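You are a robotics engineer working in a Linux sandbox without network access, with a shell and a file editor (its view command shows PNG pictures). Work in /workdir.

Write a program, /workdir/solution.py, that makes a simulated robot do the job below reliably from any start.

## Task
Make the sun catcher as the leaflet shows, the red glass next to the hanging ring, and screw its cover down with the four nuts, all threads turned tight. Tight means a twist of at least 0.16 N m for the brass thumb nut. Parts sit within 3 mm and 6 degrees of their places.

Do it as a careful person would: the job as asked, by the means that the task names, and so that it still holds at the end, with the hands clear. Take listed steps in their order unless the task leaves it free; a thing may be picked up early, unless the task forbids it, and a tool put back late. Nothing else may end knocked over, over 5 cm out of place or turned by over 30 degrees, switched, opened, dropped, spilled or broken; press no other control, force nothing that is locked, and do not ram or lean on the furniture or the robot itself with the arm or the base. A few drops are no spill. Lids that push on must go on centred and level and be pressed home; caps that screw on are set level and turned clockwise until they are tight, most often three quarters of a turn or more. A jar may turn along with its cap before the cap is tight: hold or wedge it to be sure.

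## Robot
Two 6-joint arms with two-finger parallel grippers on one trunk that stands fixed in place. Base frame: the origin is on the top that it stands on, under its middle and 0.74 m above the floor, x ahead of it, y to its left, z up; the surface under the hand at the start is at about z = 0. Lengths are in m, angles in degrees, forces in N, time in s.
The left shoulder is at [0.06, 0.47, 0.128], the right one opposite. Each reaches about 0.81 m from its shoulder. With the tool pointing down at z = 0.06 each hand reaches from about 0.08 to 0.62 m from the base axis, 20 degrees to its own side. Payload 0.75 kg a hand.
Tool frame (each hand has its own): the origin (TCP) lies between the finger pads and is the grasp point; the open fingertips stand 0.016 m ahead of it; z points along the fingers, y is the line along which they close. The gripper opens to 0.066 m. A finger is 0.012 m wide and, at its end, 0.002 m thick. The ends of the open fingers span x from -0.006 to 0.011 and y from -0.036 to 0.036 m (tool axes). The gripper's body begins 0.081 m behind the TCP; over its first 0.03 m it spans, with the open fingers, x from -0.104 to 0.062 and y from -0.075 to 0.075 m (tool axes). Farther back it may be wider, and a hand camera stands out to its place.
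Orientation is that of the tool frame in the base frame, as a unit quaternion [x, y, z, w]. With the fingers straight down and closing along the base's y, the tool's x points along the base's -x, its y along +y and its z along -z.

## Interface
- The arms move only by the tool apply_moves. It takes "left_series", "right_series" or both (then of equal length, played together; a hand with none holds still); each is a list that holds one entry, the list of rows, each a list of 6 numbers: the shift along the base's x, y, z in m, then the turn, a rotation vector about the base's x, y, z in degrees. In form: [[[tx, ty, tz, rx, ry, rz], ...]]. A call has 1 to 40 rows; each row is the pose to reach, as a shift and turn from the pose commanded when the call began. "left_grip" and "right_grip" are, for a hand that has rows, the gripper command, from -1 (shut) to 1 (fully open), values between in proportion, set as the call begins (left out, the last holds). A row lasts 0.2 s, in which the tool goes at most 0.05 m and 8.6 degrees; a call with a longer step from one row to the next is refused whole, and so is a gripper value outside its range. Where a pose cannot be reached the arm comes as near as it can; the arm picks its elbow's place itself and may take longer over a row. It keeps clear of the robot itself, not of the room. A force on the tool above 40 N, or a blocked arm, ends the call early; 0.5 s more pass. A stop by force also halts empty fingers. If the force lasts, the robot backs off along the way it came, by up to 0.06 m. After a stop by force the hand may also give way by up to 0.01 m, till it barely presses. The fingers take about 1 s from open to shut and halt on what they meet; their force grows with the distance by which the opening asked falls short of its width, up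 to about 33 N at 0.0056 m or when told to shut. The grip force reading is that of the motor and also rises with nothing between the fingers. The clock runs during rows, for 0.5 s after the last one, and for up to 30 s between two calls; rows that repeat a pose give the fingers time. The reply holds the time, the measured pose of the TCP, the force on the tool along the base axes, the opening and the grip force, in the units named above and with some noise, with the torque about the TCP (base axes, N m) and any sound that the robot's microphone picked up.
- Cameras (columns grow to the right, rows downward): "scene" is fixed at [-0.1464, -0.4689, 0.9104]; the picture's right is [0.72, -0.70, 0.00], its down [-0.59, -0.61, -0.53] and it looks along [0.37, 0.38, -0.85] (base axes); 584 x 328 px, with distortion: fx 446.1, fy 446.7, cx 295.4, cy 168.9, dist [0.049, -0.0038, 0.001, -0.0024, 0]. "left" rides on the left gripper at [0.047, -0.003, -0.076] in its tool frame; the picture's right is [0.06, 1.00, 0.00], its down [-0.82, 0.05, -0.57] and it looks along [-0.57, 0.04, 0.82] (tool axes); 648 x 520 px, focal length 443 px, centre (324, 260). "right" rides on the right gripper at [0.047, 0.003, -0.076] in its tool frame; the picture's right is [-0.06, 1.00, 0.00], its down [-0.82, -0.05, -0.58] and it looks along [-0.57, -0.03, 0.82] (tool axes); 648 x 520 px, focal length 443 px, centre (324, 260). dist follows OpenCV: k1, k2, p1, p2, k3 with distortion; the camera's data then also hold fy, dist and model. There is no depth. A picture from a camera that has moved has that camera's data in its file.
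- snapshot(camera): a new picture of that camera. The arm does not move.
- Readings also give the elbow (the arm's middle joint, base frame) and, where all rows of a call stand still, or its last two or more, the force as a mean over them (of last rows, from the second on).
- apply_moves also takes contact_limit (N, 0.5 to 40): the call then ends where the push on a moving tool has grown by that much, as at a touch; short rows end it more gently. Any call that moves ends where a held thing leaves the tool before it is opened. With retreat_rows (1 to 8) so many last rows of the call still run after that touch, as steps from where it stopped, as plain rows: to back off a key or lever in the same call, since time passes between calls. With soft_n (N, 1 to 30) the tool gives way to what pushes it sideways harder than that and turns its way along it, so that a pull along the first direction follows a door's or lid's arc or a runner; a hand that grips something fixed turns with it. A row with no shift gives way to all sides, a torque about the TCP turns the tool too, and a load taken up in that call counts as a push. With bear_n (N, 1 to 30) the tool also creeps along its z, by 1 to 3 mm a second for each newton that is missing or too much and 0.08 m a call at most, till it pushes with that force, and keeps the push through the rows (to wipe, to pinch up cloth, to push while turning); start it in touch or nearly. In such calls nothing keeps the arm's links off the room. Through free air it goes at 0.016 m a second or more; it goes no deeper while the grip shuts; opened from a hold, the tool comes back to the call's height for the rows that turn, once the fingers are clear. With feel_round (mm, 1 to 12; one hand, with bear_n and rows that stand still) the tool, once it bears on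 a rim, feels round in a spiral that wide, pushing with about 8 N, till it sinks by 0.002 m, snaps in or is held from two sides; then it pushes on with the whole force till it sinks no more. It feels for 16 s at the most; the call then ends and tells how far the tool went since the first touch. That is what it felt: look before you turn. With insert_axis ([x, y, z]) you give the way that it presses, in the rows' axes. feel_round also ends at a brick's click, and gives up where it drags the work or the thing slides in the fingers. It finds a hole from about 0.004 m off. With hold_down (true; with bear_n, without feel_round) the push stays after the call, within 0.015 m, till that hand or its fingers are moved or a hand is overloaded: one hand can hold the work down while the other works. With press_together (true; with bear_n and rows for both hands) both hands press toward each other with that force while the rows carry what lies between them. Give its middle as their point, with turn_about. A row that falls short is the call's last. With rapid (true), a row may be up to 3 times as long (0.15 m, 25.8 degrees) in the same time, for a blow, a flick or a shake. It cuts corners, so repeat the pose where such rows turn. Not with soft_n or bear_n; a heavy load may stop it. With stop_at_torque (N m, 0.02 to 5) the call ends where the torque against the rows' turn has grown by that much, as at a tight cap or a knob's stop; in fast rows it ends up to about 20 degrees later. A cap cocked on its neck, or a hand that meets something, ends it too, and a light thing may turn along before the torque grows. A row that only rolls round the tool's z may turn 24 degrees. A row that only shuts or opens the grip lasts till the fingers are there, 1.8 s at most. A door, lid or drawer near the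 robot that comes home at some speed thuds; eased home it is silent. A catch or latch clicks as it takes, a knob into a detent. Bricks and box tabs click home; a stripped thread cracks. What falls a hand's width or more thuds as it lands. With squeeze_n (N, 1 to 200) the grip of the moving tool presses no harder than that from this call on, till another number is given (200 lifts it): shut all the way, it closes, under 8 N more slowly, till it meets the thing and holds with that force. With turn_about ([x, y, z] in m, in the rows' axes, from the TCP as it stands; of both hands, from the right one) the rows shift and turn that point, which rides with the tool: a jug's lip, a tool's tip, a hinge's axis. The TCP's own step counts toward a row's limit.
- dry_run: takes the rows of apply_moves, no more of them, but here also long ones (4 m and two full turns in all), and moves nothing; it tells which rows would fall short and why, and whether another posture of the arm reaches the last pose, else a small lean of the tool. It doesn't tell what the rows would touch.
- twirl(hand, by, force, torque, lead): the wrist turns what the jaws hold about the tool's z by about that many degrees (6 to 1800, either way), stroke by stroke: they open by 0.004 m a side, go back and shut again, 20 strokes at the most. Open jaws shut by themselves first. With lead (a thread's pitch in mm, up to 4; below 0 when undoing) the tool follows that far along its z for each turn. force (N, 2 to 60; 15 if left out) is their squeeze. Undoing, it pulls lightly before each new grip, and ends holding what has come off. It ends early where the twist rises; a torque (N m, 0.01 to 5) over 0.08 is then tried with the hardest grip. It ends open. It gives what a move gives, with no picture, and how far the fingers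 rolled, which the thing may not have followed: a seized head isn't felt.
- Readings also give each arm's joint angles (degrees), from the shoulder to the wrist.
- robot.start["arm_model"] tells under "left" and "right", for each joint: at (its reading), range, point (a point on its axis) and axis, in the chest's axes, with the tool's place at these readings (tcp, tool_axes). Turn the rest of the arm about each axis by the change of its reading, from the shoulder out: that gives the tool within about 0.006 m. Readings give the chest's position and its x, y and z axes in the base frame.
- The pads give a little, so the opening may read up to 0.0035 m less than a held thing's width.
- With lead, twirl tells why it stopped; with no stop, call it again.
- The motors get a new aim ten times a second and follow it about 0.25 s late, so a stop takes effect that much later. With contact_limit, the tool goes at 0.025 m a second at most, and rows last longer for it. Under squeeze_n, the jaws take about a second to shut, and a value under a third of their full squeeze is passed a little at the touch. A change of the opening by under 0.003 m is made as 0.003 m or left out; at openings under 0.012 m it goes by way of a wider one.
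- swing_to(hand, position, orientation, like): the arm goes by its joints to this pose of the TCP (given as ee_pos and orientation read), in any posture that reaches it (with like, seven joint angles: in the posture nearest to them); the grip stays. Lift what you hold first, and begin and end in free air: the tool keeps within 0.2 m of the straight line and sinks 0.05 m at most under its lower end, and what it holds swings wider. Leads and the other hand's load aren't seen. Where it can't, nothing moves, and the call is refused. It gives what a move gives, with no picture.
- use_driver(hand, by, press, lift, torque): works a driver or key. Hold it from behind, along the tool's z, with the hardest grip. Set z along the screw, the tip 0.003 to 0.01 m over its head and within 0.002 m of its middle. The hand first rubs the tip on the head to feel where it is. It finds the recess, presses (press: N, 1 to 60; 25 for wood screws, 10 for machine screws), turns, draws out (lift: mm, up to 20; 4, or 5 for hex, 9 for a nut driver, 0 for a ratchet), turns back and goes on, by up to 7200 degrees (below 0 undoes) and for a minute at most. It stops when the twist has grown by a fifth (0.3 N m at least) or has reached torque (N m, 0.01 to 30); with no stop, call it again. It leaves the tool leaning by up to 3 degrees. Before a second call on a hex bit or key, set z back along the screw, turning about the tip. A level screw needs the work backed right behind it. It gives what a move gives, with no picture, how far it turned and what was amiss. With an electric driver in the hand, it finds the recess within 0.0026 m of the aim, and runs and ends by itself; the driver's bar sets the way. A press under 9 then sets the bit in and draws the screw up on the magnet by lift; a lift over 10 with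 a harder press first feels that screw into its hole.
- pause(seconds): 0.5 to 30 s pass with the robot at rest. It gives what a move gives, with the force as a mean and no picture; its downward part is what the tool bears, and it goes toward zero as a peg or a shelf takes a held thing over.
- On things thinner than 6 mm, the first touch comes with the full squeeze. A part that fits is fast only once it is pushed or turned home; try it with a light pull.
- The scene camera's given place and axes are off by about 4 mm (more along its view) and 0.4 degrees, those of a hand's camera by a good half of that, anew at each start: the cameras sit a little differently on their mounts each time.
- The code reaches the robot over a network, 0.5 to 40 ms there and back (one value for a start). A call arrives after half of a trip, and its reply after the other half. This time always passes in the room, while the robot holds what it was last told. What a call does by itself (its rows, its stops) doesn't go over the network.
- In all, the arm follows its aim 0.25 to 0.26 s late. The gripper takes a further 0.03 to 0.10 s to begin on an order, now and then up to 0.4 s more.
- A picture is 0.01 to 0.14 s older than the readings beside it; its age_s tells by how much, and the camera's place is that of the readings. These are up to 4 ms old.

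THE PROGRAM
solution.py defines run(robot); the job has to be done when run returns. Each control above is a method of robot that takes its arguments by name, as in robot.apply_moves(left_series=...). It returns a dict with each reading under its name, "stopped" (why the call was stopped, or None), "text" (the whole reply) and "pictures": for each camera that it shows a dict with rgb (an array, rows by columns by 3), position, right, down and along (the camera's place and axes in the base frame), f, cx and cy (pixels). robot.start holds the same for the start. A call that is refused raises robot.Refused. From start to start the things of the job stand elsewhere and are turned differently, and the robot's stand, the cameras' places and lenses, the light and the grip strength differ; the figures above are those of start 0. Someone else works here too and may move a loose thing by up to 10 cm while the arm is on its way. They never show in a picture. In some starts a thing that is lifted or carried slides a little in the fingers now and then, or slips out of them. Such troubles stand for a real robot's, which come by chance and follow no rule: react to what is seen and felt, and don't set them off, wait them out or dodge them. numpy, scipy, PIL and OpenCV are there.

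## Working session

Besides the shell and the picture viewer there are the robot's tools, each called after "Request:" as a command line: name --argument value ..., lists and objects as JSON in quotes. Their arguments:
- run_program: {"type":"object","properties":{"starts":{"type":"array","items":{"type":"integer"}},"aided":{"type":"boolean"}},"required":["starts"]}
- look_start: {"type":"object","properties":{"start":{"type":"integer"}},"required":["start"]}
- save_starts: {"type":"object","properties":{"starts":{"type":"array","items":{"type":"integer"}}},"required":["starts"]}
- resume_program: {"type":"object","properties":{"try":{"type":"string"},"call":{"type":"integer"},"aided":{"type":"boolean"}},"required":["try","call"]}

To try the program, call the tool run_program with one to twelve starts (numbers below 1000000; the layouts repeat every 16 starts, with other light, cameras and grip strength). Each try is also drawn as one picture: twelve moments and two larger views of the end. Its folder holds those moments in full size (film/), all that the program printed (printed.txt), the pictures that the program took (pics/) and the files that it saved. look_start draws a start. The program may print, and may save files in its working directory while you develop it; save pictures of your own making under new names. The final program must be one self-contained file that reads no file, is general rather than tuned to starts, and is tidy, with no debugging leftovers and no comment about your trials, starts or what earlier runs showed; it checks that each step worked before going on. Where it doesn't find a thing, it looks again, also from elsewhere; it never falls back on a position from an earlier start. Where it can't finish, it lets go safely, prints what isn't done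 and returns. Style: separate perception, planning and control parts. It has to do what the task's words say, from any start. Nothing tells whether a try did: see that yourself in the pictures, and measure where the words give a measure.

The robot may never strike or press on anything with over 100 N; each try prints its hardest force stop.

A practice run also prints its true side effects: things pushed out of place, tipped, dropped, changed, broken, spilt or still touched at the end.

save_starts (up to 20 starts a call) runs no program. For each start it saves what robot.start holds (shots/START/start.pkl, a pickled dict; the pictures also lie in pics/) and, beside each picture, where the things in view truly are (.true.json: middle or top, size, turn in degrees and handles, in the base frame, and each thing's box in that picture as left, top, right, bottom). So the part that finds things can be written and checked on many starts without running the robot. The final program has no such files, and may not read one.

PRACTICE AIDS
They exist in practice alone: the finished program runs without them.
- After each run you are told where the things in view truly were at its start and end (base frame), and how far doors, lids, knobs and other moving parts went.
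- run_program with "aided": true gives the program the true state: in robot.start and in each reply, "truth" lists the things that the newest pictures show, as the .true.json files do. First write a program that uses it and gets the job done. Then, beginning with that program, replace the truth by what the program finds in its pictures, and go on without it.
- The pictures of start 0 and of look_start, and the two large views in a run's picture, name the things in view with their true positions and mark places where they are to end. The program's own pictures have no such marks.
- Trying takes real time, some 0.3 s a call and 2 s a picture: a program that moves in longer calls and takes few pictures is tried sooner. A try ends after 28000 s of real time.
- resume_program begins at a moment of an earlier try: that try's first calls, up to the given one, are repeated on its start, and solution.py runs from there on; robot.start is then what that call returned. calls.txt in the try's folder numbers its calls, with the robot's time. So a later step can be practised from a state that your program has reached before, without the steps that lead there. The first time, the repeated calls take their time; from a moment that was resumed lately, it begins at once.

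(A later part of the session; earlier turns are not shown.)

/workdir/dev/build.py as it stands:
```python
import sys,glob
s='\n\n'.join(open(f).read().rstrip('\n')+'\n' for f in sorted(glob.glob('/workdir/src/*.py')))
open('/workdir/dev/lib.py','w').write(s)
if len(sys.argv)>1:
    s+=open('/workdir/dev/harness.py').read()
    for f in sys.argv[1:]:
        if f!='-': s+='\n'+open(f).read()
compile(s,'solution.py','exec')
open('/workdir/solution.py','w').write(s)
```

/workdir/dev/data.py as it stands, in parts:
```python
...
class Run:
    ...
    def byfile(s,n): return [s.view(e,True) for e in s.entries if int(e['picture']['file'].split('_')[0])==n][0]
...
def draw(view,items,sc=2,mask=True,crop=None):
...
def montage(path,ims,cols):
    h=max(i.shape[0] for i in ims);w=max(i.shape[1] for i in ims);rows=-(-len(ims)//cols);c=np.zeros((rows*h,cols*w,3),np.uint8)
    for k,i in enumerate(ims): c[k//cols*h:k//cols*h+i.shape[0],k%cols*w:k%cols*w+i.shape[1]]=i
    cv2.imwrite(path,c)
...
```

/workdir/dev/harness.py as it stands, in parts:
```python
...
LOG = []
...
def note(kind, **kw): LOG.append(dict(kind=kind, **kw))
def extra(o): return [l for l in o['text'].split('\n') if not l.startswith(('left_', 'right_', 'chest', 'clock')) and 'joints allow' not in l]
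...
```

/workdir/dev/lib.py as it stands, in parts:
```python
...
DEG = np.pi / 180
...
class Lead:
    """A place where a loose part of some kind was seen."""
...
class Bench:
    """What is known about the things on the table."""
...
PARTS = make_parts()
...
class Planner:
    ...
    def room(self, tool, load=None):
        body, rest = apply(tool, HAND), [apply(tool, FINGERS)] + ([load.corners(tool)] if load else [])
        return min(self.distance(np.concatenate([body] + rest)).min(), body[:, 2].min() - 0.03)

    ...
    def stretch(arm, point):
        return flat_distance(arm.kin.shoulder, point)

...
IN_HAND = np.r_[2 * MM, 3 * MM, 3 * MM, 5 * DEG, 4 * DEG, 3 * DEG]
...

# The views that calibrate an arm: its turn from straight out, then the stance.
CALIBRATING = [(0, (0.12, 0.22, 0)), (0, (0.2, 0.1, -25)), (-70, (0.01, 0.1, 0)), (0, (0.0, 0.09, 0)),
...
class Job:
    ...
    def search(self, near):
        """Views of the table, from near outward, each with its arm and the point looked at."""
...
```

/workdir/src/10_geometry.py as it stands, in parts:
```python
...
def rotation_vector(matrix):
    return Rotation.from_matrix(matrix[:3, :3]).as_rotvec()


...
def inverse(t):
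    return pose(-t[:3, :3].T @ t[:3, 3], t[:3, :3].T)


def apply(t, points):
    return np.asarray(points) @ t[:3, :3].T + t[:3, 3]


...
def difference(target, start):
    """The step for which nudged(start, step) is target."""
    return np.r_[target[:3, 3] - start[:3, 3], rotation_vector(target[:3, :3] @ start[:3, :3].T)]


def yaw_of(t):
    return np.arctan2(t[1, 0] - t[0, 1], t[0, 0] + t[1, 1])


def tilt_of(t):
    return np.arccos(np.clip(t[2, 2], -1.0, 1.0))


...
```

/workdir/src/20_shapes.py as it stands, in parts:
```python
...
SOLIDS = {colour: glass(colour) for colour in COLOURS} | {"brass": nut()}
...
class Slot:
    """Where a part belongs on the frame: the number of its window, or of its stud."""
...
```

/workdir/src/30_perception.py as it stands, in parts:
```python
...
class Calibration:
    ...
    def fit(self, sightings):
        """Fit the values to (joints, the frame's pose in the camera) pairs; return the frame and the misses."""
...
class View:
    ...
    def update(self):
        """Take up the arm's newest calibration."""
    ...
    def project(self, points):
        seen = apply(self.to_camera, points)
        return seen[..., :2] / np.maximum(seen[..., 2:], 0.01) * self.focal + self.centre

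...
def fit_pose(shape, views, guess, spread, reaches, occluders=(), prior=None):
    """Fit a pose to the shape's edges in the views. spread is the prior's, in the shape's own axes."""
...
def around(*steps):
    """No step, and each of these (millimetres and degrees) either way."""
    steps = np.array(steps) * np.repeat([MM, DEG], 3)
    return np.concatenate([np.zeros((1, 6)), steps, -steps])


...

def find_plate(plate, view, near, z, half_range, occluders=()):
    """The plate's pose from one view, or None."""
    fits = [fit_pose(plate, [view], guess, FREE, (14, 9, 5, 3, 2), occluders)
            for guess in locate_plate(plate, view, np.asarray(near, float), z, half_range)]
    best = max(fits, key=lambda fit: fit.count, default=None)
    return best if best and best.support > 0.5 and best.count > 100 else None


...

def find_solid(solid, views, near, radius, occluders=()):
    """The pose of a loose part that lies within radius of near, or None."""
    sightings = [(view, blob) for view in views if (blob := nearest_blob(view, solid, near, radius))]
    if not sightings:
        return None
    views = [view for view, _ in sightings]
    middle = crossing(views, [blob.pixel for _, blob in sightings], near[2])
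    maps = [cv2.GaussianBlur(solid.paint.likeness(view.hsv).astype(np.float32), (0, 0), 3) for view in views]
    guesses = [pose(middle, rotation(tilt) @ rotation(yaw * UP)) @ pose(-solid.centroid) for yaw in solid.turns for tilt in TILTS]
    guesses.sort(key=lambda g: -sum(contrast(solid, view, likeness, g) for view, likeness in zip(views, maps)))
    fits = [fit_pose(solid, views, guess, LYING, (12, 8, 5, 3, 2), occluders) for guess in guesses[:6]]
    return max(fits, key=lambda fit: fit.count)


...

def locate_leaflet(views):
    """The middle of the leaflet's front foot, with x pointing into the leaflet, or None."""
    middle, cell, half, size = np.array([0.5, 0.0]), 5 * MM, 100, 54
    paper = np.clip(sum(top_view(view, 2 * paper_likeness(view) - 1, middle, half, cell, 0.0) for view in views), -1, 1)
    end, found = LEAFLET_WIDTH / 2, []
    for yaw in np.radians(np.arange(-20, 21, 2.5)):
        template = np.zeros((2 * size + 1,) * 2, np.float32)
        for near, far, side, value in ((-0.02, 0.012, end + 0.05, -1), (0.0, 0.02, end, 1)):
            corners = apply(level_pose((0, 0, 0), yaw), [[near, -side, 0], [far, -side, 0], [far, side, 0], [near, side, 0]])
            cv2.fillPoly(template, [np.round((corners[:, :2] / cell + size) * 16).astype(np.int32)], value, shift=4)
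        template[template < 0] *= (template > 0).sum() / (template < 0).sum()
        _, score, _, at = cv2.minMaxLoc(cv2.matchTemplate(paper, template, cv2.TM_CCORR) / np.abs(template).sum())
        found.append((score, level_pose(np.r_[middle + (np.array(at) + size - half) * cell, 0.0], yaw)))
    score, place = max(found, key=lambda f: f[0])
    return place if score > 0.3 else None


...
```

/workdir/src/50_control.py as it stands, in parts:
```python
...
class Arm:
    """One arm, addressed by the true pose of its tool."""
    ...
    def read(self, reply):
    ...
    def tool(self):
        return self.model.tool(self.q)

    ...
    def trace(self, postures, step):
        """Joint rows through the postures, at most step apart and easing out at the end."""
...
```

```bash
        raise Trouble("there is no bare place to put the part down")

    # ---- bringing a part to its slot

    def offset(self, arm, place):
        """Look, and return the load's pose from its place on the frame."""
        view = arm.look()
        self.check_load(arm, view)
        if not self.bench.track(view, [arm.load.corners(view.tool)]):
            return None
        return difference(view.tool @ arm.load.held, self.bench.frame @ place)

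    def bring(self, arm, slot):
        """Carry the load to above its slot; return its place in the frame's axes, or None if that is out of reach."""
        for _ in range(3):
            self.give_way_to(arm)
            try:
                place, route = self.planner.placing(arm, [self.bench.frame @ place for place in slot.places])
            except Trouble:
                return None
            place = inverse(self.bench.frame) @ place
            arm.follow(route)
            if self.offset(arm, place) is not None:
                return place
            self.find_frame(self.bench.frame[:3, 3])
        raise Trouble("the frame does not stay in sight")

    def line_up(self, arm, place, height):
        """Hold the load this high above its place, as exactly as the arm allows."""
        for _ in range(4):
            arm.move(shifted(self.bench.frame @ place, height * UP) @ inverse(arm.load.held), step=0.012)
            off = self.offset(arm, place)
            if off is None:
                raise Trouble("the frame is no longer where it was")
            if np.linalg.norm(off[:2]) < 1.1 * MM and abs(off[5]) < 1.5 * DEG and off[2] < height + 5 * MM:
                return

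    def confirm(self, arm, slot):
        """Whether the slot's part is seen in its place, if need be from other sides."""
        views, noes = [arm.look()], 0
        self.bench.done.append(slot)
        while True:
            verdict = self.bench.sits(views[-1], slot) if self.bench.track(views[-1]) else None
            noes += verdict is not None and not verdict
            if verdict:
                return True
            if noes == 3 or len(views) == 4:
                self.bench.done.remove(slot)
                self.last_seen = self.bench.position(slot)
                self.bench.add_lead(Lead(slot.kind, self.last_seen, 0.0))
                return False
            views.append(self.look_at(arm, self.bench.position(slot), CLOSE, views))

    def fetch(self, slot):
        """Bring a part to above the slot, handing it over by way of the table if need be."""
        for _ in range(4):
            arm, lying = self.seek(slot)
            self.take(arm, slot, lying)
            place = self.bring(arm, slot)
            if place is not None:
                return arm, place
            self.set_down(arm, self.bench.position(slot))
        raise Trouble("neither hand reaches its place")

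    def seat_glass(self, slot):
        arm, place = self.fetch(slot)
        for _ in range(3):
            self.line_up(arm, place, FRAME_TOP - POCKET_FLOOR + 3 * MM)
            arm.press(bear_n=6, feel_round=4, insert_axis=[0, 0, -1])
            off = self.offset(arm, place)
            if off is not None and off[2] < 5 * MM and np.linalg.norm(off[:2]) < 4 * MM:
                arm.let_go()
                return self.confirm(arm, slot)
            arm.rise(18 * MM)
        raise Trouble("it does not go into its pocket")

    # ---- keeping at it

    def recover(self, slot):
        """After trouble: put down what is held and bring the fingers clear."""
        for arm in self.arms:
            if arm.load and not arm.holds:
                self.last_seen, arm.load = arm.tool[:3, 3], None
            if self.planner.raised(arm.tool, arm.load)[2, 3] > arm.tool[2, 3] + 0.01:
                arm.rise(0.045)
        for arm in self.arms:
            if arm.load:
                self.set_down(arm, self.bench.position(slot))

    def persist(self, step, *slot):
        """Try a step until it reports success."""
        self.last_seen = None
        for _ in range(self.TRIES):
            try:
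                if any(arm.load for arm in self.arms):
                    self.recover(*slot)
                if step(*slot):
                    return
            except Trouble as trouble:
                print(f"{slot[0] if slot else 'getting ready'}: {trouble}")
                try:
                    self.recover(*slot or [None])
                except Trouble as more:
                    print(f"  and {more}")
        raise Trouble("giving up")

    def carry_out(self):
        self.persist(self.get_ready)
        for slot in GLASS_SLOTS:
            self.persist(self.seat_glass, slot)
        for arm in self.arms:
            self.park(arm)


def run(robot):
    Job(robot).carry_out()
E
python dev/build.py && python -c "
import sys;sys.path.insert(0,'dev');import lib"
```

```text
(no output)
```

```bash
cd /workdir && cat > dev/x_trace.py <<'E'
# ---- tracing of the job
U=np.array([1e3]*3+[1/DEG]*3)
_T=open('trace.txt','w');_depth=[0]
def _calls(): return [e for e in LOG if e['kind']=='call']
def tr(*a):
    c=next((e for e in reversed(LOG) if e['kind']=='call' and 'clock' in e['reply']),None)
    print('%4d %6.1f %s'%((c['n'],c['reply']['clock'],'  '*_depth[0]) if c else (0,0,'')),*a,file=_T,flush=True)
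def fmt(x):
    if isinstance(x,Arm): return x.side[0].upper()
    if isinstance(x,Slot): return '%s%d'%(x.kind,x.number)
    if isinstance(x,View): return '#'+getattr(x,'file','?').split('_')[0]
    if isinstance(x,Fit): return 'fit(%s s%.2f v%.2f n%d)'%(fmt(x.place),x.support,x.in_sight,x.count)
    if isinstance(x,np.ndarray):
        if x.shape==(4,4): return '[%.0f %.0f %.0f y%.0f t%.0f]'%(*(x[:3,3]*1e3),yaw_of(x)/DEG,tilt_of(x)/DEG)
        if x.shape==(3,): return '(%.0f %.0f %.0f)'%tuple(x*1e3)
        if x.shape==(6,): return '<%.1f %.1f %.1f|%.1f %.1f %.1f>'%tuple(x*U)
        return ''
    if isinstance(x,tuple) or isinstance(x,list) and x and isinstance(x[0],View): return ' '.join(fmt(y) for y in x)
    if isinstance(x,float): return '%.3f'%x
    if isinstance(x,(str,bool,np.bool_,int)) or x is None: return str(x)
    return ''
def wrap_in(owner,name,nest=False,post=None,args=slice(None)):
    get=(lambda:owner[name]) if isinstance(owner,dict) else (lambda:getattr(owner,name))
    try: f=get()
    except (KeyError,AttributeError): return
    def g(*a,**k):
        head=name+' '+' '.join(s for s in map(fmt,a[args]) if s)
        if nest: tr(head);_depth[0]+=1
        t=_tm.process_time()
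        try: r=f(*a,**k)
        except Trouble as e:
            _depth[0]-=nest;tr('!!',name,e);raise
        _depth[0]-=nest;t=_tm.process_time()-t
        x=post(r,*a,**k) if post else fmt(r)
        if not nest or x not in('None',''): tr(('=' if nest else head+' ->'),x,'cpu%.1f'%t if t>1.5 and not nest else '')
        return r
    if isinstance(owner,dict): owner[name]=g
    else: setattr(owner,name,g)
for n in('get_ready','find_frame','calibrate','seek','examine','take','set_down','bring','confirm','seat_glass','recover','lay_cover','find_cover','screw_on','tighten','check_glass','inspect'): wrap_in(Job,n,True)
wrap_in(Job,'offset',args=slice(1,2))
wrap_in(Job,'watch',args=slice(1,3))
wrap_in(Bench,'sits')
for n in('find_solid','find_plate'): wrap_in(globals(),n,args=slice(1,2))
wrap_in(globals(),'link');wrap_in(globals(),'locate_leaflet',args=slice(0,0))
wrap_in(globals(),'refit',args=slice(1,2),post=lambda r,sh,v,g,*a,**k:'%s s%.2f v%.2f'%(fmt(np.r_[(inverse(g)@r.place)[:3,3],rotation_vector(inverse(g)@r.place)]),r.support,r.in_sight))
wrap_in(Calibration,'fit',post=lambda r,*a:'%s miss %s'%(fmt(r[0]),r[1].round(1)))
wrap_in(Arm,'press',post=lambda r,a,*_,**k:'%s F%s'%(' | '.join(extra(a.reply))[-260:].replace('the right tool went since the first touch','').replace('the left tool went since the first touch',''),a.force.round(0)))
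wrap_in(Arm,'grip',post=lambda r,a,*_,**k:'%.1f'%(a.opening*1e3))
wrap_in(Arm,'settle',post=lambda r,a,t,*_,**k:'%s %s'%(r,(apply(inverse(t),a.tool[:3,3])*1e3).round(1)),args=slice(0,1))
def _grasp(r,pl,arm,part,lying,places):
    g=r[0];z=g[:3,2];T=lying@g
    return 'lean %.0f room %.0f stretch %.0f stops %d'%(np.arccos(-z[2])/DEG,pl.room(T)*1e3,pl.stretch(arm,T[:3,3])*1e3,len(r[1]))
wrap_in(Planner,'grasp',post=_grasp,args=slice(1,2))
_track=Bench.track
def _track2(self,view,*a):
    f=self.frame;r=_track(self,view,*a);d=difference(self.frame,f)
    if not r or np.abs(d*U).max()>1.5: tr('track',fmt(view),r,fmt(d))
    return r
Bench.track=_track2
_can=Arm.can_follow
def _can2(self,p):
    r=_can(self,p)
    if not r: tr('dry run refused',LOG[-1]['reply']['text'][:110].replace('\n',' '))
    return r
Arm.can_follow=_can2
_persist=Job.persist
def _persist2(self,step,*slot):
    _persist(self,step,*slot)
    n=_calls()[-1]['n'];r=self.robot
    for a in self.arms+[self]: a.robot=None
    _pk.dump(self,open('state_%d.pkl'%n,'wb'))
    for a in self.arms+[self]: a.robot=r
    tr('DONE',*map(fmt,slot),'state',n,fmt(self.bench.frame))
Job.persist=_persist2
E
python - <<'E'
s=open('/workdir/dev/x_trace.py').read()
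s=s.replace("""    for a in self.arms+[self]: a.robot=None
    _pk.dump(self,open('state_%d.pkl'%n,'wb'))
    for a in self.arms+[self]: a.robot=r
""","""    plain=lambda o,skip=():{k:v for k,v in vars(o).items() if k not in skip}
    B=plain(self.bench,('table_shade','leads','done'))
    _pk.dump(dict(arms=[dict(plain(a,('robot','kin','model','slack','reply')),values=a.model.values,slack_=plain(a.slack)) for a in self.arms],bench=B,
        shade=[self.bench.table_shade[a.model] for a in self.arms],leads=[plain(l) for l in self.bench.leads],done=[(x.kind,x.number) for x in self.bench.done]),open('state_%d.pkl'%n,'wb'))
""")
s+='''
def restore(robot,run_dir,n):
    robot.start=_pk.load(open('/workdir/runs/%s/log.pkl'%run_dir,'rb'))[0];S=_pk.load(open('/workdir/runs/%s/state_%d.pkl'%(run_dir,n),'rb'))
    job=Job(robot);robot.n=n;job.ready=True
    for a,d,sh in zip(job.arms,S['arms'],S['shade']):
        a.model.values=d.pop('values');a.model.fitted=True;vars(a.slack).update(d.pop('slack_'));vars(a).update(d);job.bench.table_shade[a.model]=sh
    vars(job.bench).update(S['bench']);job.bench.leads=[Lead(**l) for l in S['leads']];job.bench.done=[Slot(*x) for x in S['done']]
    return job
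'''
open('/workdir/dev/x_trace.py','w').write(s)
E
python dev/build.py dev/x_trace.py
```

```text
(no output)
```

Request:
run_program --starts '[1,3]'

```text
start 1: the program ran to its end; ended at 704 s after 507 calls; force stops 0; side effects: none; picture: runs/012_start1/film.png
truly, at the start (base frame, m): round pocket frame middle [0.355, 0.02, 0.02], turned 95.0 degrees; amber glass sun middle [0.337, -0.334, 0.017], turned -83.0 degrees; orange glass wedge middle [0.346, -0.163, 0.017], turned -34.0 degrees; red glass wedge middle [0.416, -0.359, 0.017], turned 152.0 degrees; red glass wedge middle [0.233, -0.233, 0.017], turned -114.0 degrees; orange glass wedge middle [0.45, -0.279, 0.017], turned 40.0 degrees; green glass wedge middle [0.148, -0.138, 0.009], turned 110.0 degrees; blue glass wedge middle [0.303, -0.255, 0.017], turned 75.0 degrees; blue glass wedge middle [0.11, -0.353, 0.009], turned 15.0 degrees; green glass wedge middle [0.428, -0.199, 0.017], turned -17.0 degrees; fretted cover middle [0.375, 0.262, 0.023], turned -86.0 degrees; brass thumb nut middle [0.08, 0.295, 0.007], turned 163.0 degrees; brass thumb nut middle [0.182, 0.273, 0.007], turned -105.0 degrees; brass thumb nut middle [0.241, 0.226, 0.015], turned -86.0 degrees; brass thumb nut middle [0.245, 0.172, 0.015], turned -86.0 degrees; slab glass board middle [0.341, -0.264, 0.004], turned -93.0 degrees
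truly, at the end (base frame, m): round pocket frame middle [0.349, 0.009, 0.02], turned 97.0 degrees; amber glass sun middle [0.36, 0.011, 0.012], turned 29.0 degrees; orange glass wedge middle [0.346, -0.039, 0.012], turned -106.0 degrees; red glass wedge middle [0.31, 0.025, 0.012], turned 165.0 degrees; red glass wedge middle [0.315, -0.014, 0.012], turned -150.0 degrees; orange glass wedge middle [0.334, 0.055, 0.012], turned 119.0 degrees; green glass wedge middle [0.385, -0.035, 0.012], turned -59.0 degrees; blue glass wedge middle [0.409, -0.003, 0.012], turned -17.0 degrees; blue glass wedge middle [0.404, 0.036, 0.012], turned 29.0 degrees; green glass wedge middle [0.374, 0.06, 0.012], turned 75.0 degrees; fretted cover middle [0.375, 0.262, 0.023], turned -86.0 degrees; brass thumb nut middle [0.08, 0.295, 0.007], turned 163.0 degrees; brass thumb nut middle [0.182, 0.273, 0.007], turned -105.0 degrees; brass thumb nut middle [0.241, 0.226, 0.015], turned -86.0 degrees; brass thumb nut middle [0.245, 0.172, 0.015], turned -86.0 degrees; slab glass board middle [0.341, -0.264, 0.004], turned -93.0 degrees
the orange glass in pocket 7: it does not go into its pocket
the green glass in pocket 3: the right arm cannot reach [ 0.39 -0.02  0.05]
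the green glass in pocket 3: the right arm was stopped: stopped in row 5 (right hand): the held thing left the tool; the commanded pose is now the measured one

start 3: the program ran to its end; ended at 551 s after 385 calls; force stops 0; side effects: none; picture: runs/012_start3/film.png
truly, at the start (base frame, m): round pocket frame middle [0.296, 0.014, 0.02], turned 75.0 degrees; amber glass sun middle [0.287, -0.37, 0.014], turned -134.0 degrees; orange glass wedge middle [0.426, -0.273, 0.013], turned 9.0 degrees; red glass wedge middle [0.395, -0.368, 0.013], turned 158.0 degrees; red glass wedge middle [-0.001, -0.159, 0.009], turned 107.0 degrees; orange glass wedge middle [0.369, -0.25, 0.017], turned -2.0 degrees; green glass wedge middle [0.101, -0.17, 0.009], turned 150.0 degrees; blue glass wedge middle [0.307, -0.237, 0.017], turned 13.0 degrees; blue glass wedge middle [0.158, -0.342, 0.017], turned -152.0 degrees; green glass wedge middle [0.424, -0.171, 0.013], turned -104.0 degrees; fretted cover middle [0.313, 0.26, 0.023], turned -90.0 degrees; brass thumb nut middle [0.125, 0.31, 0.007], turned 103.0 degrees; brass thumb nut middle [0.031, 0.214, 0.007], turned -59.0 degrees; brass thumb nut middle [0.025, 0.167, 0.007], turned 148.0 degrees; sun catcher leaflet middle [0.565, -0.025, 0.133], turned -88.0 degrees; slab glass board middle [0.285, -0.25, 0.004], turned -90.0 degrees
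truly, at the end (base frame, m): round pocket frame middle [0.295, 0.015, 0.02], turned 79.0 degrees; amber glass sun middle [0.306, 0.013, 0.012], turned -78.0 degrees; orange glass wedge middle [0.295, 0.064, 0.012], turned 102.0 degrees; red glass wedge middle [0.262, 0.042, 0.012], turned 147.0 degrees; red glass wedge middle [0.255, 0.003, 0.012], turned -168.0 degrees; orange glass wedge middle [0.277, -0.03, 0.012], turned -123.0 degrees; green glass wedge middle [0.334, 0.056, 0.012], turned 57.0 degrees; blue glass wedge middle [0.356, 0.024, 0.012], turned 11.0 degrees; blue glass wedge middle [0.349, -0.015, 0.012], turned -33.0 degrees; green glass wedge middle [0.316, -0.037, 0.012], turned -78.0 degrees; fretted cover middle [0.313, 0.26, 0.023], turned -90.0 degrees; brass thumb nut middle [0.172, 0.394, 0.007], turned -2.0 degrees; brass thumb nut middle [0.125, 0.31, 0.007], turned 103.0 degrees; brass thumb nut middle [0.031, 0.214, 0.007], turned -59.0 degrees; brass thumb nut middle [0.025, 0.167, 0.007], turned 148.0 degrees; fretwork board middle [0.285, 0.26, 0.01], turned -90.0 degrees
```

```bash
cd /workdir; cut -c1-170 runs/012_start1/trace.txt | grep -v "find_plate\|grip\b" | sed -n 1,215p
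```

```text
   0    0.0  get_ready 
   6    8.1    find_frame (300 0 0)
  11   13.8    calibrate R
  29   32.4      fit  -> [355 30 12 y-174 t0] miss [1.2 1.2 1.  1.2 0.6 0.5] 
  29   32.4    = [355 30 12 y-174 t0] #017 #020 #024 #027 #031 #034 
  29   32.4    calibrate L
  52   59.2      fit  -> [365 18 12 y-175 t0] miss [1.8 1.9 0.5 0.9 1.1 1.3 1.3] 
  52   59.2    = [365 18 12 y-175 t0] #040 #044 #047 #051 #054 #058 #061 
  52   59.2    link [355 30 12 y-174 t0] [365 18 12 y-175 t0] -> [368 22 12 y-175 t0] 
  52   59.2    locate_leaflet  -> [535 -75 0 y-2 t0] 
  78   84.7    locate_leaflet  -> [535 -70 0 y-2 t0] 
  78   84.7  = True 
  78   84.7  DONE state 79 [368 22 12 y-175 t0]
  78   84.7  seat_glass amber8
  78   84.7    seek amber8
  78   84.7      examine R amber (343 -333 12)
  84   92.1        find_solid #094 #098 -> fit([339 -333 17 y8 t6] s0.76 v1.00 n269) 
  87   97.2        find_solid #094 #098 #102 -> fit([339 -332 17 y7 t0] s0.92 v1.00 n475) 
  87   97.2      = [339 -332 17 y7 t0] 
  87   97.2    = R [339 -332 17 y7 t0] 
  87   97.2    take R amber8 [339 -332 17 y7 t0]
  87   97.2      grasp R -> lean 10 room 70 stretch 311 stops 2 
  90   99.3      refit #105 -> <-0.2 0.1 0.5|-0.3 0.1 -0.1> s0.94 v1.00 
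  92  100.3      settle R -> True [ 0.6  0.3 -0.5] 
  93  101.4      settle R -> True [-0.1  0.3  0.6] 
  95  104.6      refit #111 -> <0.3 0.1 -0.2|0.0 -0.3 0.3> s0.89 v0.79 
  95  104.6    bring R amber8
  98  109.5      refit #115 -> <-0.2 0.2 0.5|-0.2 0.1 0.0> s0.83 v0.79 
  98  109.5      offset R -> <-0.6 -0.8 46.2|-0.3 -0.2 0.1> 
  98  109.5    = [0 0 0 y-67 t0] 
 100  111.2    refit #117 -> <-0.1 0.1 0.1|0.2 -0.0 -0.1> s0.96 v0.79 
 100  111.2    offset R -> <-0.2 -0.8 11.6|-0.3 0.2 -0.1> 
 102  129.0    press R -> : [0.0006, 0.0004, -0.0001] F[0. 1. 8.] 
 102  129.0    refit #120 -> <0.0 -0.0 -0.2|-0.0 0.1 0.3> s0.69 v0.79 
 102  129.0    offset R -> <0.4 0.6 0.4|0.1 0.2 -0.8> 
 105  131.8    confirm R amber8
 105  131.8      sits #123 amber8 -> True 
 105  131.8    = True 
 105  131.8  = True 
 105  131.8  DONE amber8 state 106 [369 22 12 y-175 t0]
 105  131.8  seat_glass red0
 105  131.8    seek red0
 105  131.8      examine R red (235 -231 12)
 112  139.3        find_solid #128 #131 -> fit([235 -231 17 y-114 t1] s0.93 v1.00 n330) 
 112  139.3      = [235 -231 17 y-114 t1] 
 112  139.3    = R [235 -231 17 y-114 t1] 
 112  139.3    take R red0 [235 -231 17 y-114 t1]
 112  139.3      grasp R -> lean 0 room 84 stretch 297 stops 2 
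 115  141.4      refit #134 -> <0.2 -0.1 0.4|-0.3 -1.5 -0.3> s0.86 v1.00 
 117  142.4      settle R -> True [-0.8  0.2 -0. ] 
 118  143.6      settle R -> True [-0.5  0.5 -0.5] 
 120  146.2      refit #140 -> <0.2 0.0 -0.8|0.4 0.5 0.4> s0.78 v0.78 
 120  146.2    bring R red0
 123  149.5      refit #143 -> <-0.0 -0.1 0.2|0.1 0.7 0.3> s0.92 v0.78 
 123  149.5      offset R -> <0.0 0.0 47.4|0.1 -0.2 0.3> 
 123  149.5    = [48 20 0 y22 t0] 
 125  151.2    refit #146 -> <-0.4 -0.3 1.5|-0.1 -0.7 -0.2> s0.97 v0.77 
 125  151.2    offset R -> <-0.2 1.0 13.3|-0.4 0.7 -0.4> 
 127  154.4    press R -> : [0.0001, 0.0, -0.0077] | stopped in row 3 (right hand): it sank and bears again, or is held from two sides; the commanded pose is now the meas
 127  154.4    refit #148 -> <0.0 -0.1 0.2|-0.5 -0.5 -0.1> s0.73 v0.77 
 127  154.4    offset R -> <-0.2 0.6 1.2|-0.0 1.4 -0.7> 
 130  157.4    confirm R red0
 130  157.4      sits #151 red0 -> True 
 130  157.4    = True 
 130  157.4  = True 
 130  157.4  DONE red0 state 131 [368 22 12 y-175 t0]
 130  157.4  seat_glass red7
 130  157.4    seek red7
 130  157.4      examine R red (422 -362 12)
 137  165.7        find_solid #156 #159 -> fit([417 -358 17 y152 t1] s0.87 v1.00 n309) 
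 137  165.7      = [417 -358 17 y152 t1] 
 137  165.7    = R [417 -358 17 y152 t1] 
 137  165.7    take R red7 [417 -358 17 y152 t1]
 137  165.7      grasp R -> lean 10 room 70 stretch 375 stops 2 
 140  167.9      refit #162 -> <0.5 -0.6 -0.8|-0.7 0.7 -0.5> s0.92 v1.00 
 142  168.9      settle R -> True [-0.1 -0.7  0.1] 
 143  170.1      settle R -> True [0.1 0.5 0.6] 
 145  172.7      refit #168 -> <1.1 -0.2 0.2|0.1 -0.2 0.1> s0.95 v0.81 
 145  172.7    bring R red7
 148  177.6      refit #171 -> <0.0 0.1 0.0|0.0 0.3 -0.1> s0.79 v0.80 
 148  177.6      offset R -> <-0.2 0.0 45.9|-0.4 -0.4 0.0> 
 148  177.6    = [48 -20 -0 y-23 t0] 
 150  179.3    refit #173 -> <-0.1 0.7 1.2|0.7 -0.5 0.3> s0.85 v0.80 
 150  179.3    offset R -> <0.1 -1.9 12.5|-1.1 0.7 0.2> 
 152  180.3    refit #176 -> <0.1 -0.2 -0.3|-0.4 -0.1 -0.1> s0.87 v0.80 
 152  180.3    offset R -> <-0.7 -1.1 9.2|-0.0 0.3 -0.0> 
 154  181.3    refit #178 -> <-0.0 0.1 0.1|-0.1 0.2 -0.1> s0.76 v0.80 
 154  181.3    offset R -> <0.6 0.2 12.0|0.2 -0.2 -0.3> 
 156  199.6    press R -> : [0.0007, 0.0011, -0.0001] F[0. 0. 8.] 
 156  199.6    refit #181 -> <-0.0 -0.0 0.1|-0.3 0.3 -0.1> s0.89 v0.80 
 156  199.6    offset R -> <3.3 6.3 9.0|2.4 -1.6 -0.8> 
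 160  202.5    refit #185 -> <0.0 -0.0 -0.1|0.1 -0.0 0.1> s0.83 v0.80 
 160  202.5    offset R -> <-1.1 0.0 11.8|0.0 -0.2 -0.2> 
 162  208.9    press R -> : [0.0012, 0.0022, -0.0071] | stopped in row 3 (right hand): it sank and bears again, or is held from two sides; the commanded pose is now the m
 162  208.9    refit #187 -> <0.7 -2.6 -3.0|-4.6 0.4 -0.9> s0.66 v0.82 
 162  208.9    track #187 True <2.0 3.3 -0.0|0.1 0.2 -0.9>
 162  208.9    offset R -> <0.1 3.8 -1.1|4.6 -2.1 -0.6> 
 165  211.7    confirm R red7
 165  211.7      sits #191 red7 -> True 
 165  211.7    = True 
 165  211.7  = True 
 165  211.7  DONE red7 state 166 [371 25 12 y-176 t0]
 165  211.7  seat_glass orange1
 165  211.7    seek orange1
 165  211.7      examine R orange (356 -160 12)
 172  218.6        find_solid #195 #198 -> fit([348 -161 18 y-34 t1] s0.98 v1.00 n322) 
 172  218.6      = [348 -161 18 y-34 t1] 
 172  218.6    = R [348 -161 18 y-34 t1] 
 172  218.6    take R orange1 [348 -161 18 y-34 t1]
 172  218.6      grasp R -> lean 0 room 84 stretch 425 stops 2 
 175  221.6      refit #202 -> <-0.2 -0.2 0.2|-0.6 -1.0 -0.1> s0.90 v1.00 
 177  222.6      settle R -> True [ 0.1 -0.1  1. ] 
 178  223.7      settle R -> True [-0.6  0.2  0.1] 
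 180  226.4      refit #207 -> <-0.2 0.1 -0.5|0.2 -0.1 0.2> s0.91 v0.78 
 180  226.4    bring R orange1
 183  230.3      refit #210 -> <-0.2 -0.2 0.8|0.0 1.0 0.1> s0.74 v0.77 
 183  230.3      offset R -> <0.1 0.3 48.7|1.0 -0.0 0.3> 
 183  230.3    = [20 48 0 y68 t0] 
 185  232.1    refit #212 -> <0.0 -0.1 0.3|-0.3 -0.7 -0.2> s0.73 v0.77 
 185  232.1    offset R -> <-0.2 -0.3 12.1|0.2 0.6 -0.3> 
 187  250.2    press R -> : [0.0004, -0.001, -0.0004] F[-0. -1.  8.] 
 187  250.2    refit #215 -> <0.8 2.3 -2.5|-2.4 -2.1 -0.4> s0.75 v0.77 
 187  250.2    offset R -> <2.5 -1.0 -1.6|-1.6 3.3 -1.0> 
 190  252.9    confirm R orange1
 190  252.9      sits #218 orange1 -> True 
 190  252.9    = True 
 190  252.9  = True 
 190  252.9  DONE orange1 state 191 [370 25 12 y-175 t0]
 190  252.9  seat_glass orange6
 190  252.9    seek orange6
 190  252.9      examine R orange (457 -273 12)
 197  260.4        find_solid #222 #225 -> fit([452 -278 18 y39 t1] s0.97 v1.00 n328) 
 197  260.4      = [452 -278 18 y39 t1] 
 197  260.4    = R [452 -278 18 y39 t1] 
 197  260.4    take R orange6 [452 -278 18 y39 t1]
 197  260.4      grasp R -> lean 20 room 54 stretch 436 stops 2 
 200  263.1      refit #228 -> <0.3 -1.3 -1.8|-0.8 0.6 -0.5> s0.80 v1.00 
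 202  264.3      settle R -> True [ 0.1 -0.2 -0.1] 
 203  265.5      settle R -> True [-0.2 -0.3 -0.4] 
 205  268.2      refit #234 -> <-0.2 0.1 0.1|0.0 0.4 0.0> s0.95 v0.82 
 205  268.2    bring R orange6
 208  272.6      refit #237 -> <-0.0 -0.0 -0.0|-0.1 -0.4 0.1> s0.92 v0.82 
 208  272.6      offset R -> <-1.1 0.1 46.5|0.3 0.1 0.4> 
 208  272.6    = [20 -48 0 y-67 t0] 
 210  274.2    refit #239 -> <-0.1 0.5 0.6|0.2 0.2 -0.1> s0.94 v0.81 
 210  274.2    offset R -> <-0.5 -0.6 12.3|-0.5 0.3 -0.2> 
 212  292.5    press R -> : [0.0004, 0.0004, -0.0001] F[-0.  0.  8.] 
 212  292.5    refit #242 -> <0.8 -3.4 -2.8|-3.7 -0.3 -1.2> s0.75 v0.84 
 212  292.5    offset R -> <4.1 4.1 -0.8|2.1 -3.4 -1.2> 
 216  295.6    refit #246 -> <-0.8 3.3 3.0|4.0 0.5 1.1> s0.92 v0.81 
 216  295.6    track #246 True <-1.5 -3.0 0.1|-0.1 -0.1 0.7>
 216  295.6    offset R -> <0.1 0.1 14.7|-2.4 3.3 0.4> 
 218  300.9    press R -> : [-0.0012, -0.0018, -0.0074] | stopped in row 3 (right hand): it sank and bears again, or is held from two sides; the commanded pose is now the
 218  300.9    refit #248 -> <1.0 -4.1 -3.4|-4.6 -0.5 -1.1> s0.77 v0.84 
 218  300.9    offset R -> <4.5 3.7 -1.8|0.9 -1.0 -1.0> 
 222  304.0    refit #252 -> <-1.5 3.2 3.0|3.9 2.9 -0.7> s0.85 v0.82 
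 222  304.0    track #252 True <-1.7 -2.2 -0.0|-0.1 0.0 1.0>
 222  304.0    offset R -> <0.1 -2.5 10.7|-5.1 2.0 -1.6> 
 224  305.2    refit #254 -> <0.4 0.7 0.7|0.5 -2.4 1.9> s0.90 v0.81 
 224  305.2    offset R -> <0.0 -0.3 10.6|1.4 1.6 1.6> 
 226  306.3    refit #256 -> <-0.0 0.0 -0.0|0.0 -0.1 0.1> s0.90 v0.81 
 226  306.3    offset R -> <-0.8 0.1 12.3|0.5 0.3 -0.0> 
 228  311.6    press R -> : [-0.0012, -0.0008, -0.0055] | stopped in row 3 (right hand): it sank and bears again, or is held from two sides; the commanded pose is now the
 228  311.6    refit #259 -> <1.2 -5.6 -4.4|-6.6 -0.6 -1.7> s0.76 v0.86 
 228  311.6    offset R -> <5.0 5.3 -2.2|4.3 -6.5 -1.9> 
 230  312.9  !! seat_glass it does not go into its pocket
 230  312.9  recover orange6
 231  314.4    set_down R (342 64 12)
 236  321.1      press R ->  F[-0.  0.  3.] 
 238  323.8  seat_glass orange6
 238  323.8    seek orange6
 238  323.8      examine L orange (200 40 9)
 246  336.4        find_solid #275 #278 -> fit([199 33 9 y151 t0] s0.92 v1.00 n281) 
 246  336.4      = [199 33 9 y151 t0] 
 246  336.4    = L [199 33 9 y151 t0] 
 246  336.4    take L orange6 [199 33 9 y151 t0]
 246  336.4      grasp L -> lean 0 room 67 stretch 460 stops 2 
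 249  338.6      refit #281 -> <-0.0 -0.3 -0.1|-0.4 -0.9 -0.1> s0.93 v1.00 
 251  339.6      settle L -> True [ 0.5 -0.2  0.8] 
 252  340.8      settle L -> True [-0.2  0.  -0.1] 
 254  343.6      refit #286 -> <1.0 0.3 -1.1|0.8 1.5 0.2> s0.86 v0.77 
 254  343.6    bring L orange6
 257  346.3      refit #289 -> <-0.1 -0.2 -1.6|-1.4 -1.2 -0.6> s0.97 v0.77 
 257  346.3      track #289 True <-0.4 -3.0 0.2|-0.1 0.1 1.6>
 257  346.3      offset L -> <1.6 3.7 44.0|2.0 -0.8 -2.3> 
 257  346.3    = [20 -48 -0 y-67 t0] 
 259  348.0    refit #292 -> <0.0 -0.1 0.1|0.0 0.1 -0.0> s0.93 v0.78 
 259  348.0    offset L -> <-0.0 0.2 11.1|-0.1 -0.2 -0.2> 
 261  366.1    press L -> : [0.0013, -0.0004, -0.0005] F[-0. -0.  8.] 
 261  366.1    refit #294 -> <0.1 0.3 0.4|0.9 -0.8 -0.1> s0.71 v0.78 
 261  366.1    track #294 True <2.4 0.1 -0.1|-0.1 -0.0 1.2>
 261  366.1    offset L -> <-0.1 0.2 0.7|-0.9 0.7 1.4> 
 264  368.8    confirm L orange6
 264  368.8      track #298 True <-3.3 5.8 0.1|0.1 0.1 1.2>
 264  368.8      sits #298 orange6 -> True 
 264  368.8    = True 
 264  368.8  = True 
 264  368.8  DONE orange6 state 265 [365 22 12 y-169 t0]
 264  368.8  seat_glass blue3
 264  368.8    seek blue3
 264  368.8      examine R blue (310 -252 12)
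 273  380.1        find_solid #304 #307 -> fit([305 -253 16 y75 t0] s0.97 v1.00 n344) 
 273  380.1      = [305 -253 16 y75 t0] 
 273  380.1    = R [305 -253 16 y75 t0] 
 273  380.1    take R blue3 [305 -253 16 y75 t0]
 273  380.1      grasp R -> lean 10 room 70 stretch 327 stops 2 
 276  383.7      refit #310 -> <-0.1 0.7 -0.2|0.9 0.6 0.2> s0.91 v1.00 
 278  384.7      settle R -> True [ 0.4 -0.4 -0.2] 
 279  385.9      settle R -> True [ 0.  -0.8 -0.6] 
 281  388.5      refit #316 -> <0.7 0.4 0.1|0.1 -0.1 0.3> s0.94 v0.81 
 281  388.5    bring R blue3
 284  392.6      refit #319 -> <-0.0 0.2 -2.7|-3.0 1.2 1.3> s0.90 v0.83 
 284  392.6      offset R -> <0.0 -0.1 43.9|-3.2 1.2 2.0> 
 284  392.6    = [-48 20 0 y158 t0] 
 286  394.3    refit #321 -> <-0.1 -0.5 0.8|-0.1 -0.5 -0.3> s0.93 v0.83 
```

```bash
cd /workdir && cat >> dev/x_trace.py <<'E'
_refit=refit
def refit(shape,views,guess,spread,starts,occluders=()):
    r=_refit(shape,views,guess,spread,starts,occluders);note('fit',files=[v.file for v in views],guess=guess,place=r.place,shape=[k for k,p in PARTS.items() if p.shape is shape]);return r
E
cd dev; cat > ih0.py <<'E'
from data import *
r=Run('012_start1');S=pickle.load(open('../runs/012_start1/state_106.pkl','rb'))
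ims=[]
for n,kind,pitch in((115,'amber',0),(140,'red',0),(146,'red',0),(176,'red',0),(181,'red',0),(212,'orange',0),(242,'orange',0),(319,'blue',0)):
    v=r.byfile(n);best=None
    for c,g in PARTS[kind].grips:
        if c>2.1 or abs(g[2,1])>.01: continue
        f=refit(SOLIDS[kind],[v],v.tool@inverse(g),IN_HAND,around((0,3,0,0,0,0),(0,0,3,0,0,0),(0,0,0,9,0,0),(0,0,0,0,7,0)))
        if best is None or f.count>best.count: best=f
    print(n,'%.2f'%best.support,best.count,difference(inverse(v.tool)@best.place,np.eye(4))[:3]*1e3)
    ims.append(draw(v,[(SOLIDS[kind],best.place)],1.9,True,(v.project(best.position),125)))
montage('a.png',ims,4)
E
python ih0.py
```

```text
115 0.84 190 [ 3.33  0.03 15.93]
140 0.78 177 [ 3.12 -0.23 17.5 ]
146 0.97 224 [ 3.61  0.12 15.77]
176 0.87 176 [ 3.33  0.3  15.07]
181 0.90 181 [ 3.33  0.27 14.96]
212 0.74 169 [ 3.85  0.09 16.1 ]
242 0.76 153 [ 2.37  0.87 17.93]
319 0.90 180 [ 3.   -0.4  19.59]
```

View /workdir/dev/a.png

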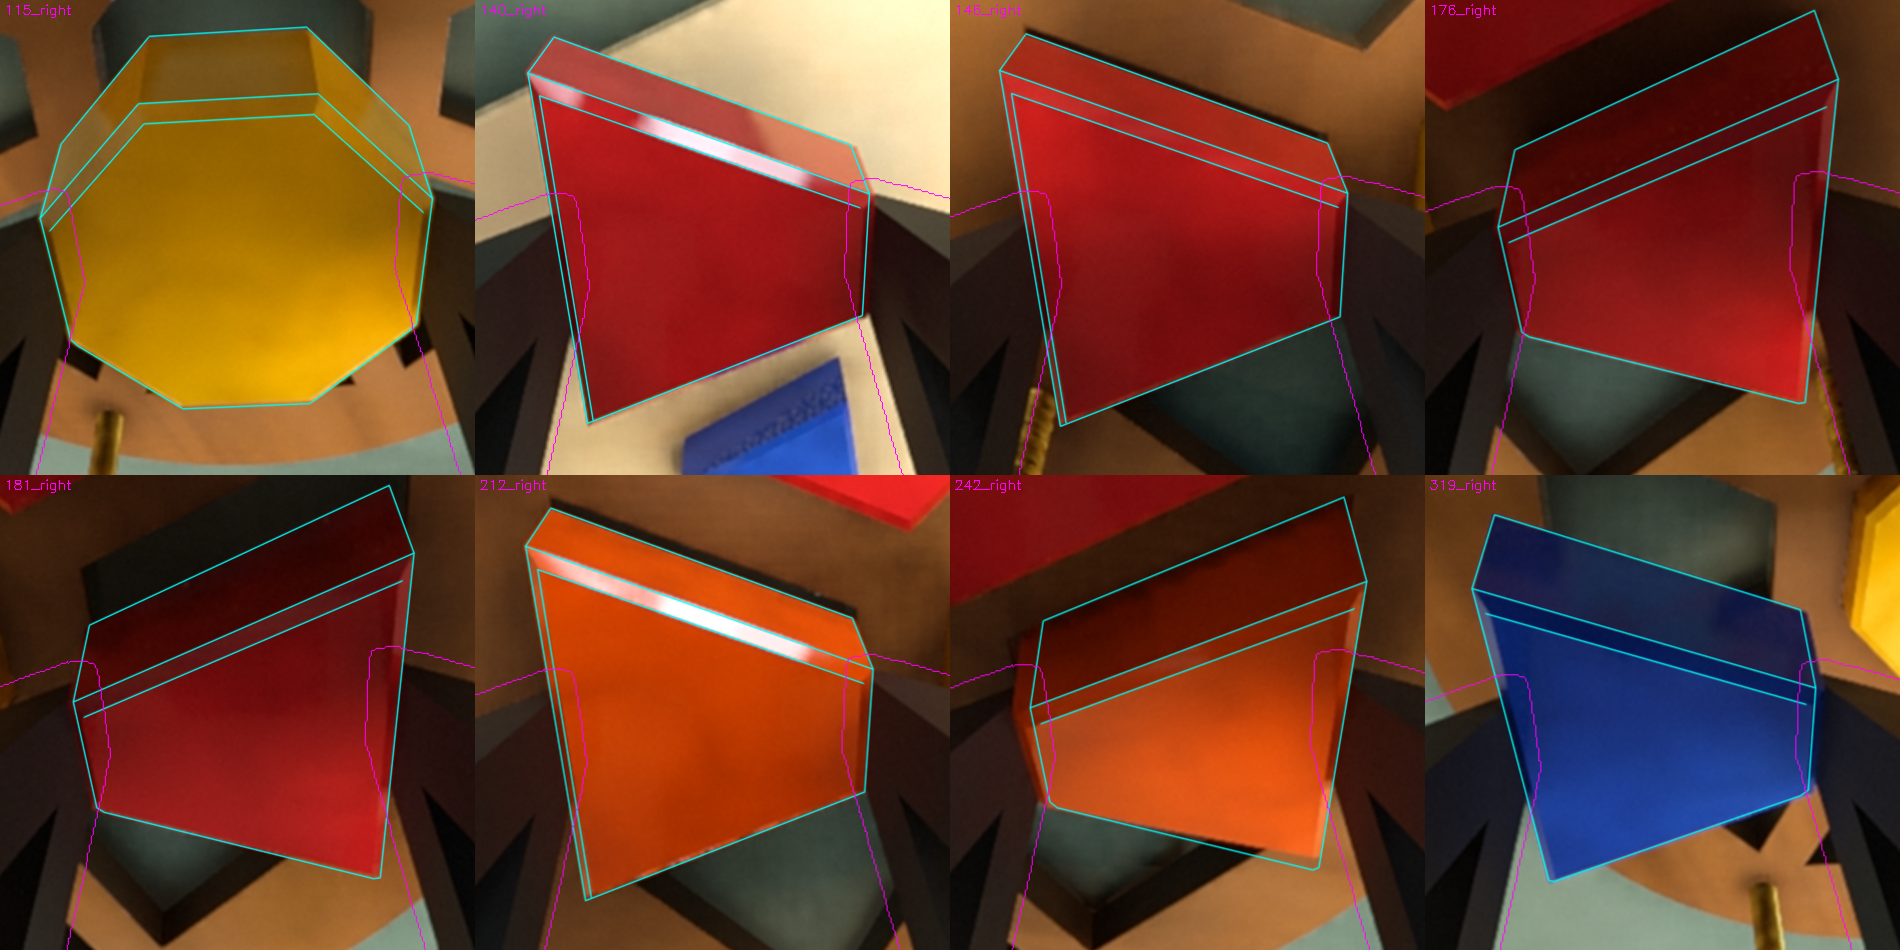

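```bash
cd /workdir/dev; cat > ih1.py <<'E'
from data import *
import re,copy
ST=around((0,3,0,0,0,0),(0,0,3,0,0,0),(0,0,0,9,0,0),(0,0,0,0,7,0))
for name in('012_start1','012_start3'):
    r=Run(name);L=open(f'../runs/{name}/trace.txt').read().split('\n');groups=[]
    for i,l in enumerate(L):
        m=re.search(r'take . ([a-z]+)\d',l)
        if m: groups.append((m[1],[]));k=0
        m=re.search(r'refit #(\d+)',l)
        if m:
            k+=1
            if k>1 and 'press' not in L[i-1] and k<6: groups[-1][1].append(int(m[1]))
    for kind,ns in groups[:9]:
        if not ns: continue
        vs=[r.byfile(n) for n in ns];s=SOLIDS[kind]
        def part(v,e): w=copy.copy(v);w.opening+=e;w.update();return w
        w=part(vs[0],.005)
        g=max((g for c,g in PARTS[kind].grips if c<2.1 and abs(g[2,1])<.01 and (kind!='amber' or g[0,0]<-.9)),key=lambda g:fit_pose(s,[w],w.tool@inverse(g),IN_HAND*.2,(8,4,2)).count)
        out=[]
        for e in(0,.005):
            H=inverse(g);D=[];sup=[]
            for v in vs:
                f=refit(s,[part(v,e)],v.tool@H,IN_HAND,ST);H=inverse(v.tool)@f.place;D.append(difference(H,inverse(g))*U);sup.append(f.support)
            out.append('%s sd %s s%.2f'%(np.mean(D,0).round(1),np.std(D,0).round(1),min(sup)))
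        print(kind,len(ns),'\n    '.join(out))
E
python ih1.py | tr -s ' '
```

```text
amber 3 [ 0.1 0. -0.9 -0.3 -0.5 -0.4] sd [0.1 0. 0.3 0.1 0. 0.1] s0.82
 [ 0.1 0.1 -1. -0.4 -0.5 -0.4] sd [0.1 0. 0.3 0.1 0. 0. ] s0.82
red 3 [ 0.3 -0.1 -0.2 -0.9 -0.4 -0.5] sd [0.2 0.2 0.8 0.3 0.1 0.1] s0.78
 [ 0.3 -0.1 -0.1 -0.6 -0.3 -0.4] sd [0.2 0.2 0.8 0.1 0.1 0. ] s0.71
red 4 [-0. 0.3 -1.5 -0.1 0.1 -0.5] sd [0.2 0. 0.6 0.2 0.3 0.1] s0.79
 [-0. 0.3 -1.5 -0.1 0.1 -0.5] sd [0.3 0.1 0.6 0.2 0.3 0.1] s0.78
orange 3 [ 0.7 0. -0.5 -0.4 0.1 -0.2] sd [0.1 0.1 0.4 0.5 0.1 0.1] s0.74
 [ 0.7 0. -0.5 -0.1 0.2 -0.1] sd [0.1 0.1 0.4 0.3 0.2 0.1] s0.75
orange 3 [ 0.8 0.5 -0.9 0.1 0. -0.4] sd [0.1 0.1 0.4 0.2 0.1 0. ] s0.92
 [ 0.8 0.5 -0.9 0.1 0. -0.4] sd [0.1 0. 0.3 0.2 0.1 0. ] s0.92
orange 3 [-0.9 -0. 1.1 -0.9 0.1 0. ] sd [0.1 0.1 0.7 0.6 0.7 0.3] s0.86
 [-0.9 -0. 1.1 -0.4 0.3 0.2] sd [0.1 0. 0.7 0.8 0.8 0.4] s0.78
blue 3 [-0.1 -0.4 1.4 -0.6 1.8 -1. ] sd [0.3 0. 1.1 0.6 1.4 0.5] s0.90
 [-0.2 -0.4 1.4 -0.7 1.8 -1.1] sd [0.3 0.1 1.1 0.6 1.4 0.5] s0.84
blue 1 [ 0. 0.1 0.7 0.1 -7.8 -0.4] sd [0. 0. 0. 0. 0. 0.] s0.89
 [-0.1 0. 0.7 0.6 -8.3 -0.2] sd [0. 0. 0. 0. 0. 0.] s0.85
blue 4 [-0.2 0.2 -0.7 -0. -0.3 0.7] sd [0.2 0.1 0.6 0.2 0.1 0.1] s0.82
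 [-1.1 -0.5 1. -0. 0.1 0.7] sd [0.2 0.1 0.5 0.3 0.1 0.1] s0.76
amber 3 [-0.6 -0.1 -0.2 -0.1 -0.1 -0. ] sd [0. 0. 0.1 0.1 0. 0. ] s0.88
 [-0.6 -0.1 -0.2 -0.1 -0.1 -0. ] sd [0. 0. 0.1 0.1 0. 0. ] s0.87
red 3 [-0.2 0.1 0.3 -0.5 -0.1 0.3] sd [0.1 0.1 0.5 0.3 0.2 0.1] s0.84
 [-0.2 0.1 0.3 -0.5 -0.1 0.3] sd [0.1 0.1 0.5 0.2 0.2 0.1] s0.83
red 3 [ 1.1 -0. -2.6 0.4 -0.3 0.3] sd [0.1 0. 0.4 0.7 0.3 0.1] s0.85
 [ 1.1 0. -2.5 0.1 -0.2 0.2] sd [0.1 0. 0.4 0.5 0.2 0.1] s0.80
orange 3 [ 0.9 0. -2.4 -2.8 2.6 -1.7] sd [0.1 0. 0.2 0.1 0.1 0. ] s0.82
 [ 0.9 0. -2.4 -3.3 2.4 -1.9] sd [0.1 0. 0.2 0.2 0. 0.1] s0.81
orange 4 [ 0.7 -0.3 -0.4 17.6 0.3 -0.5] sd [0. 0. 0.1 0.2 0. 0.1] s0.79
 [ 0.4 -0.5 0.2 16. 1.2 -1.1] sd [0.3 0.2 0.7 2.3 1.1 0.9] s0.78
blue 1 [ 0.5 -0.5 0.3 16.8 -8.8 -1.7] sd [0. 0. 0. 0. 0. 0.] s0.86
 [ 0.3 -0.6 0.8 13.5 -7.2 -2.7] sd [0. 0. 0. 0. 0. 0.] s0.74
blue 1 [-0.1 -0.7 0.2 9.5 -0. 0.1] sd [0. 0. 0. 0. 0. 0.] s0.93
 [-0.1 -0.7 0.2 9.7 0. 0.2] sd [0. 0. 0. 0. 0. 0.] s0.89
blue 3 [-1.7 -0.3 0.8 0.9 -9.8 0.1] sd [0.2 0.1 0.5 0.4 0.1 0.1] s0.88
 [-1.7 -0.3 0.8 1.1 -9.7 0.2] sd [0.2 0.1 0.5 0.3 0.1 0.1] s0.83
blue 3 [-0. 0. -0.5 0.5 -0.1 0.2] sd [0.1 0.1 0.4 0.2 0.1 0.1] s0.83
 [-0. 0. -0.5 0.5 -0.1 0.2] sd [0.1 0. 0.4 0.2 0. 0.1] s0.81
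```

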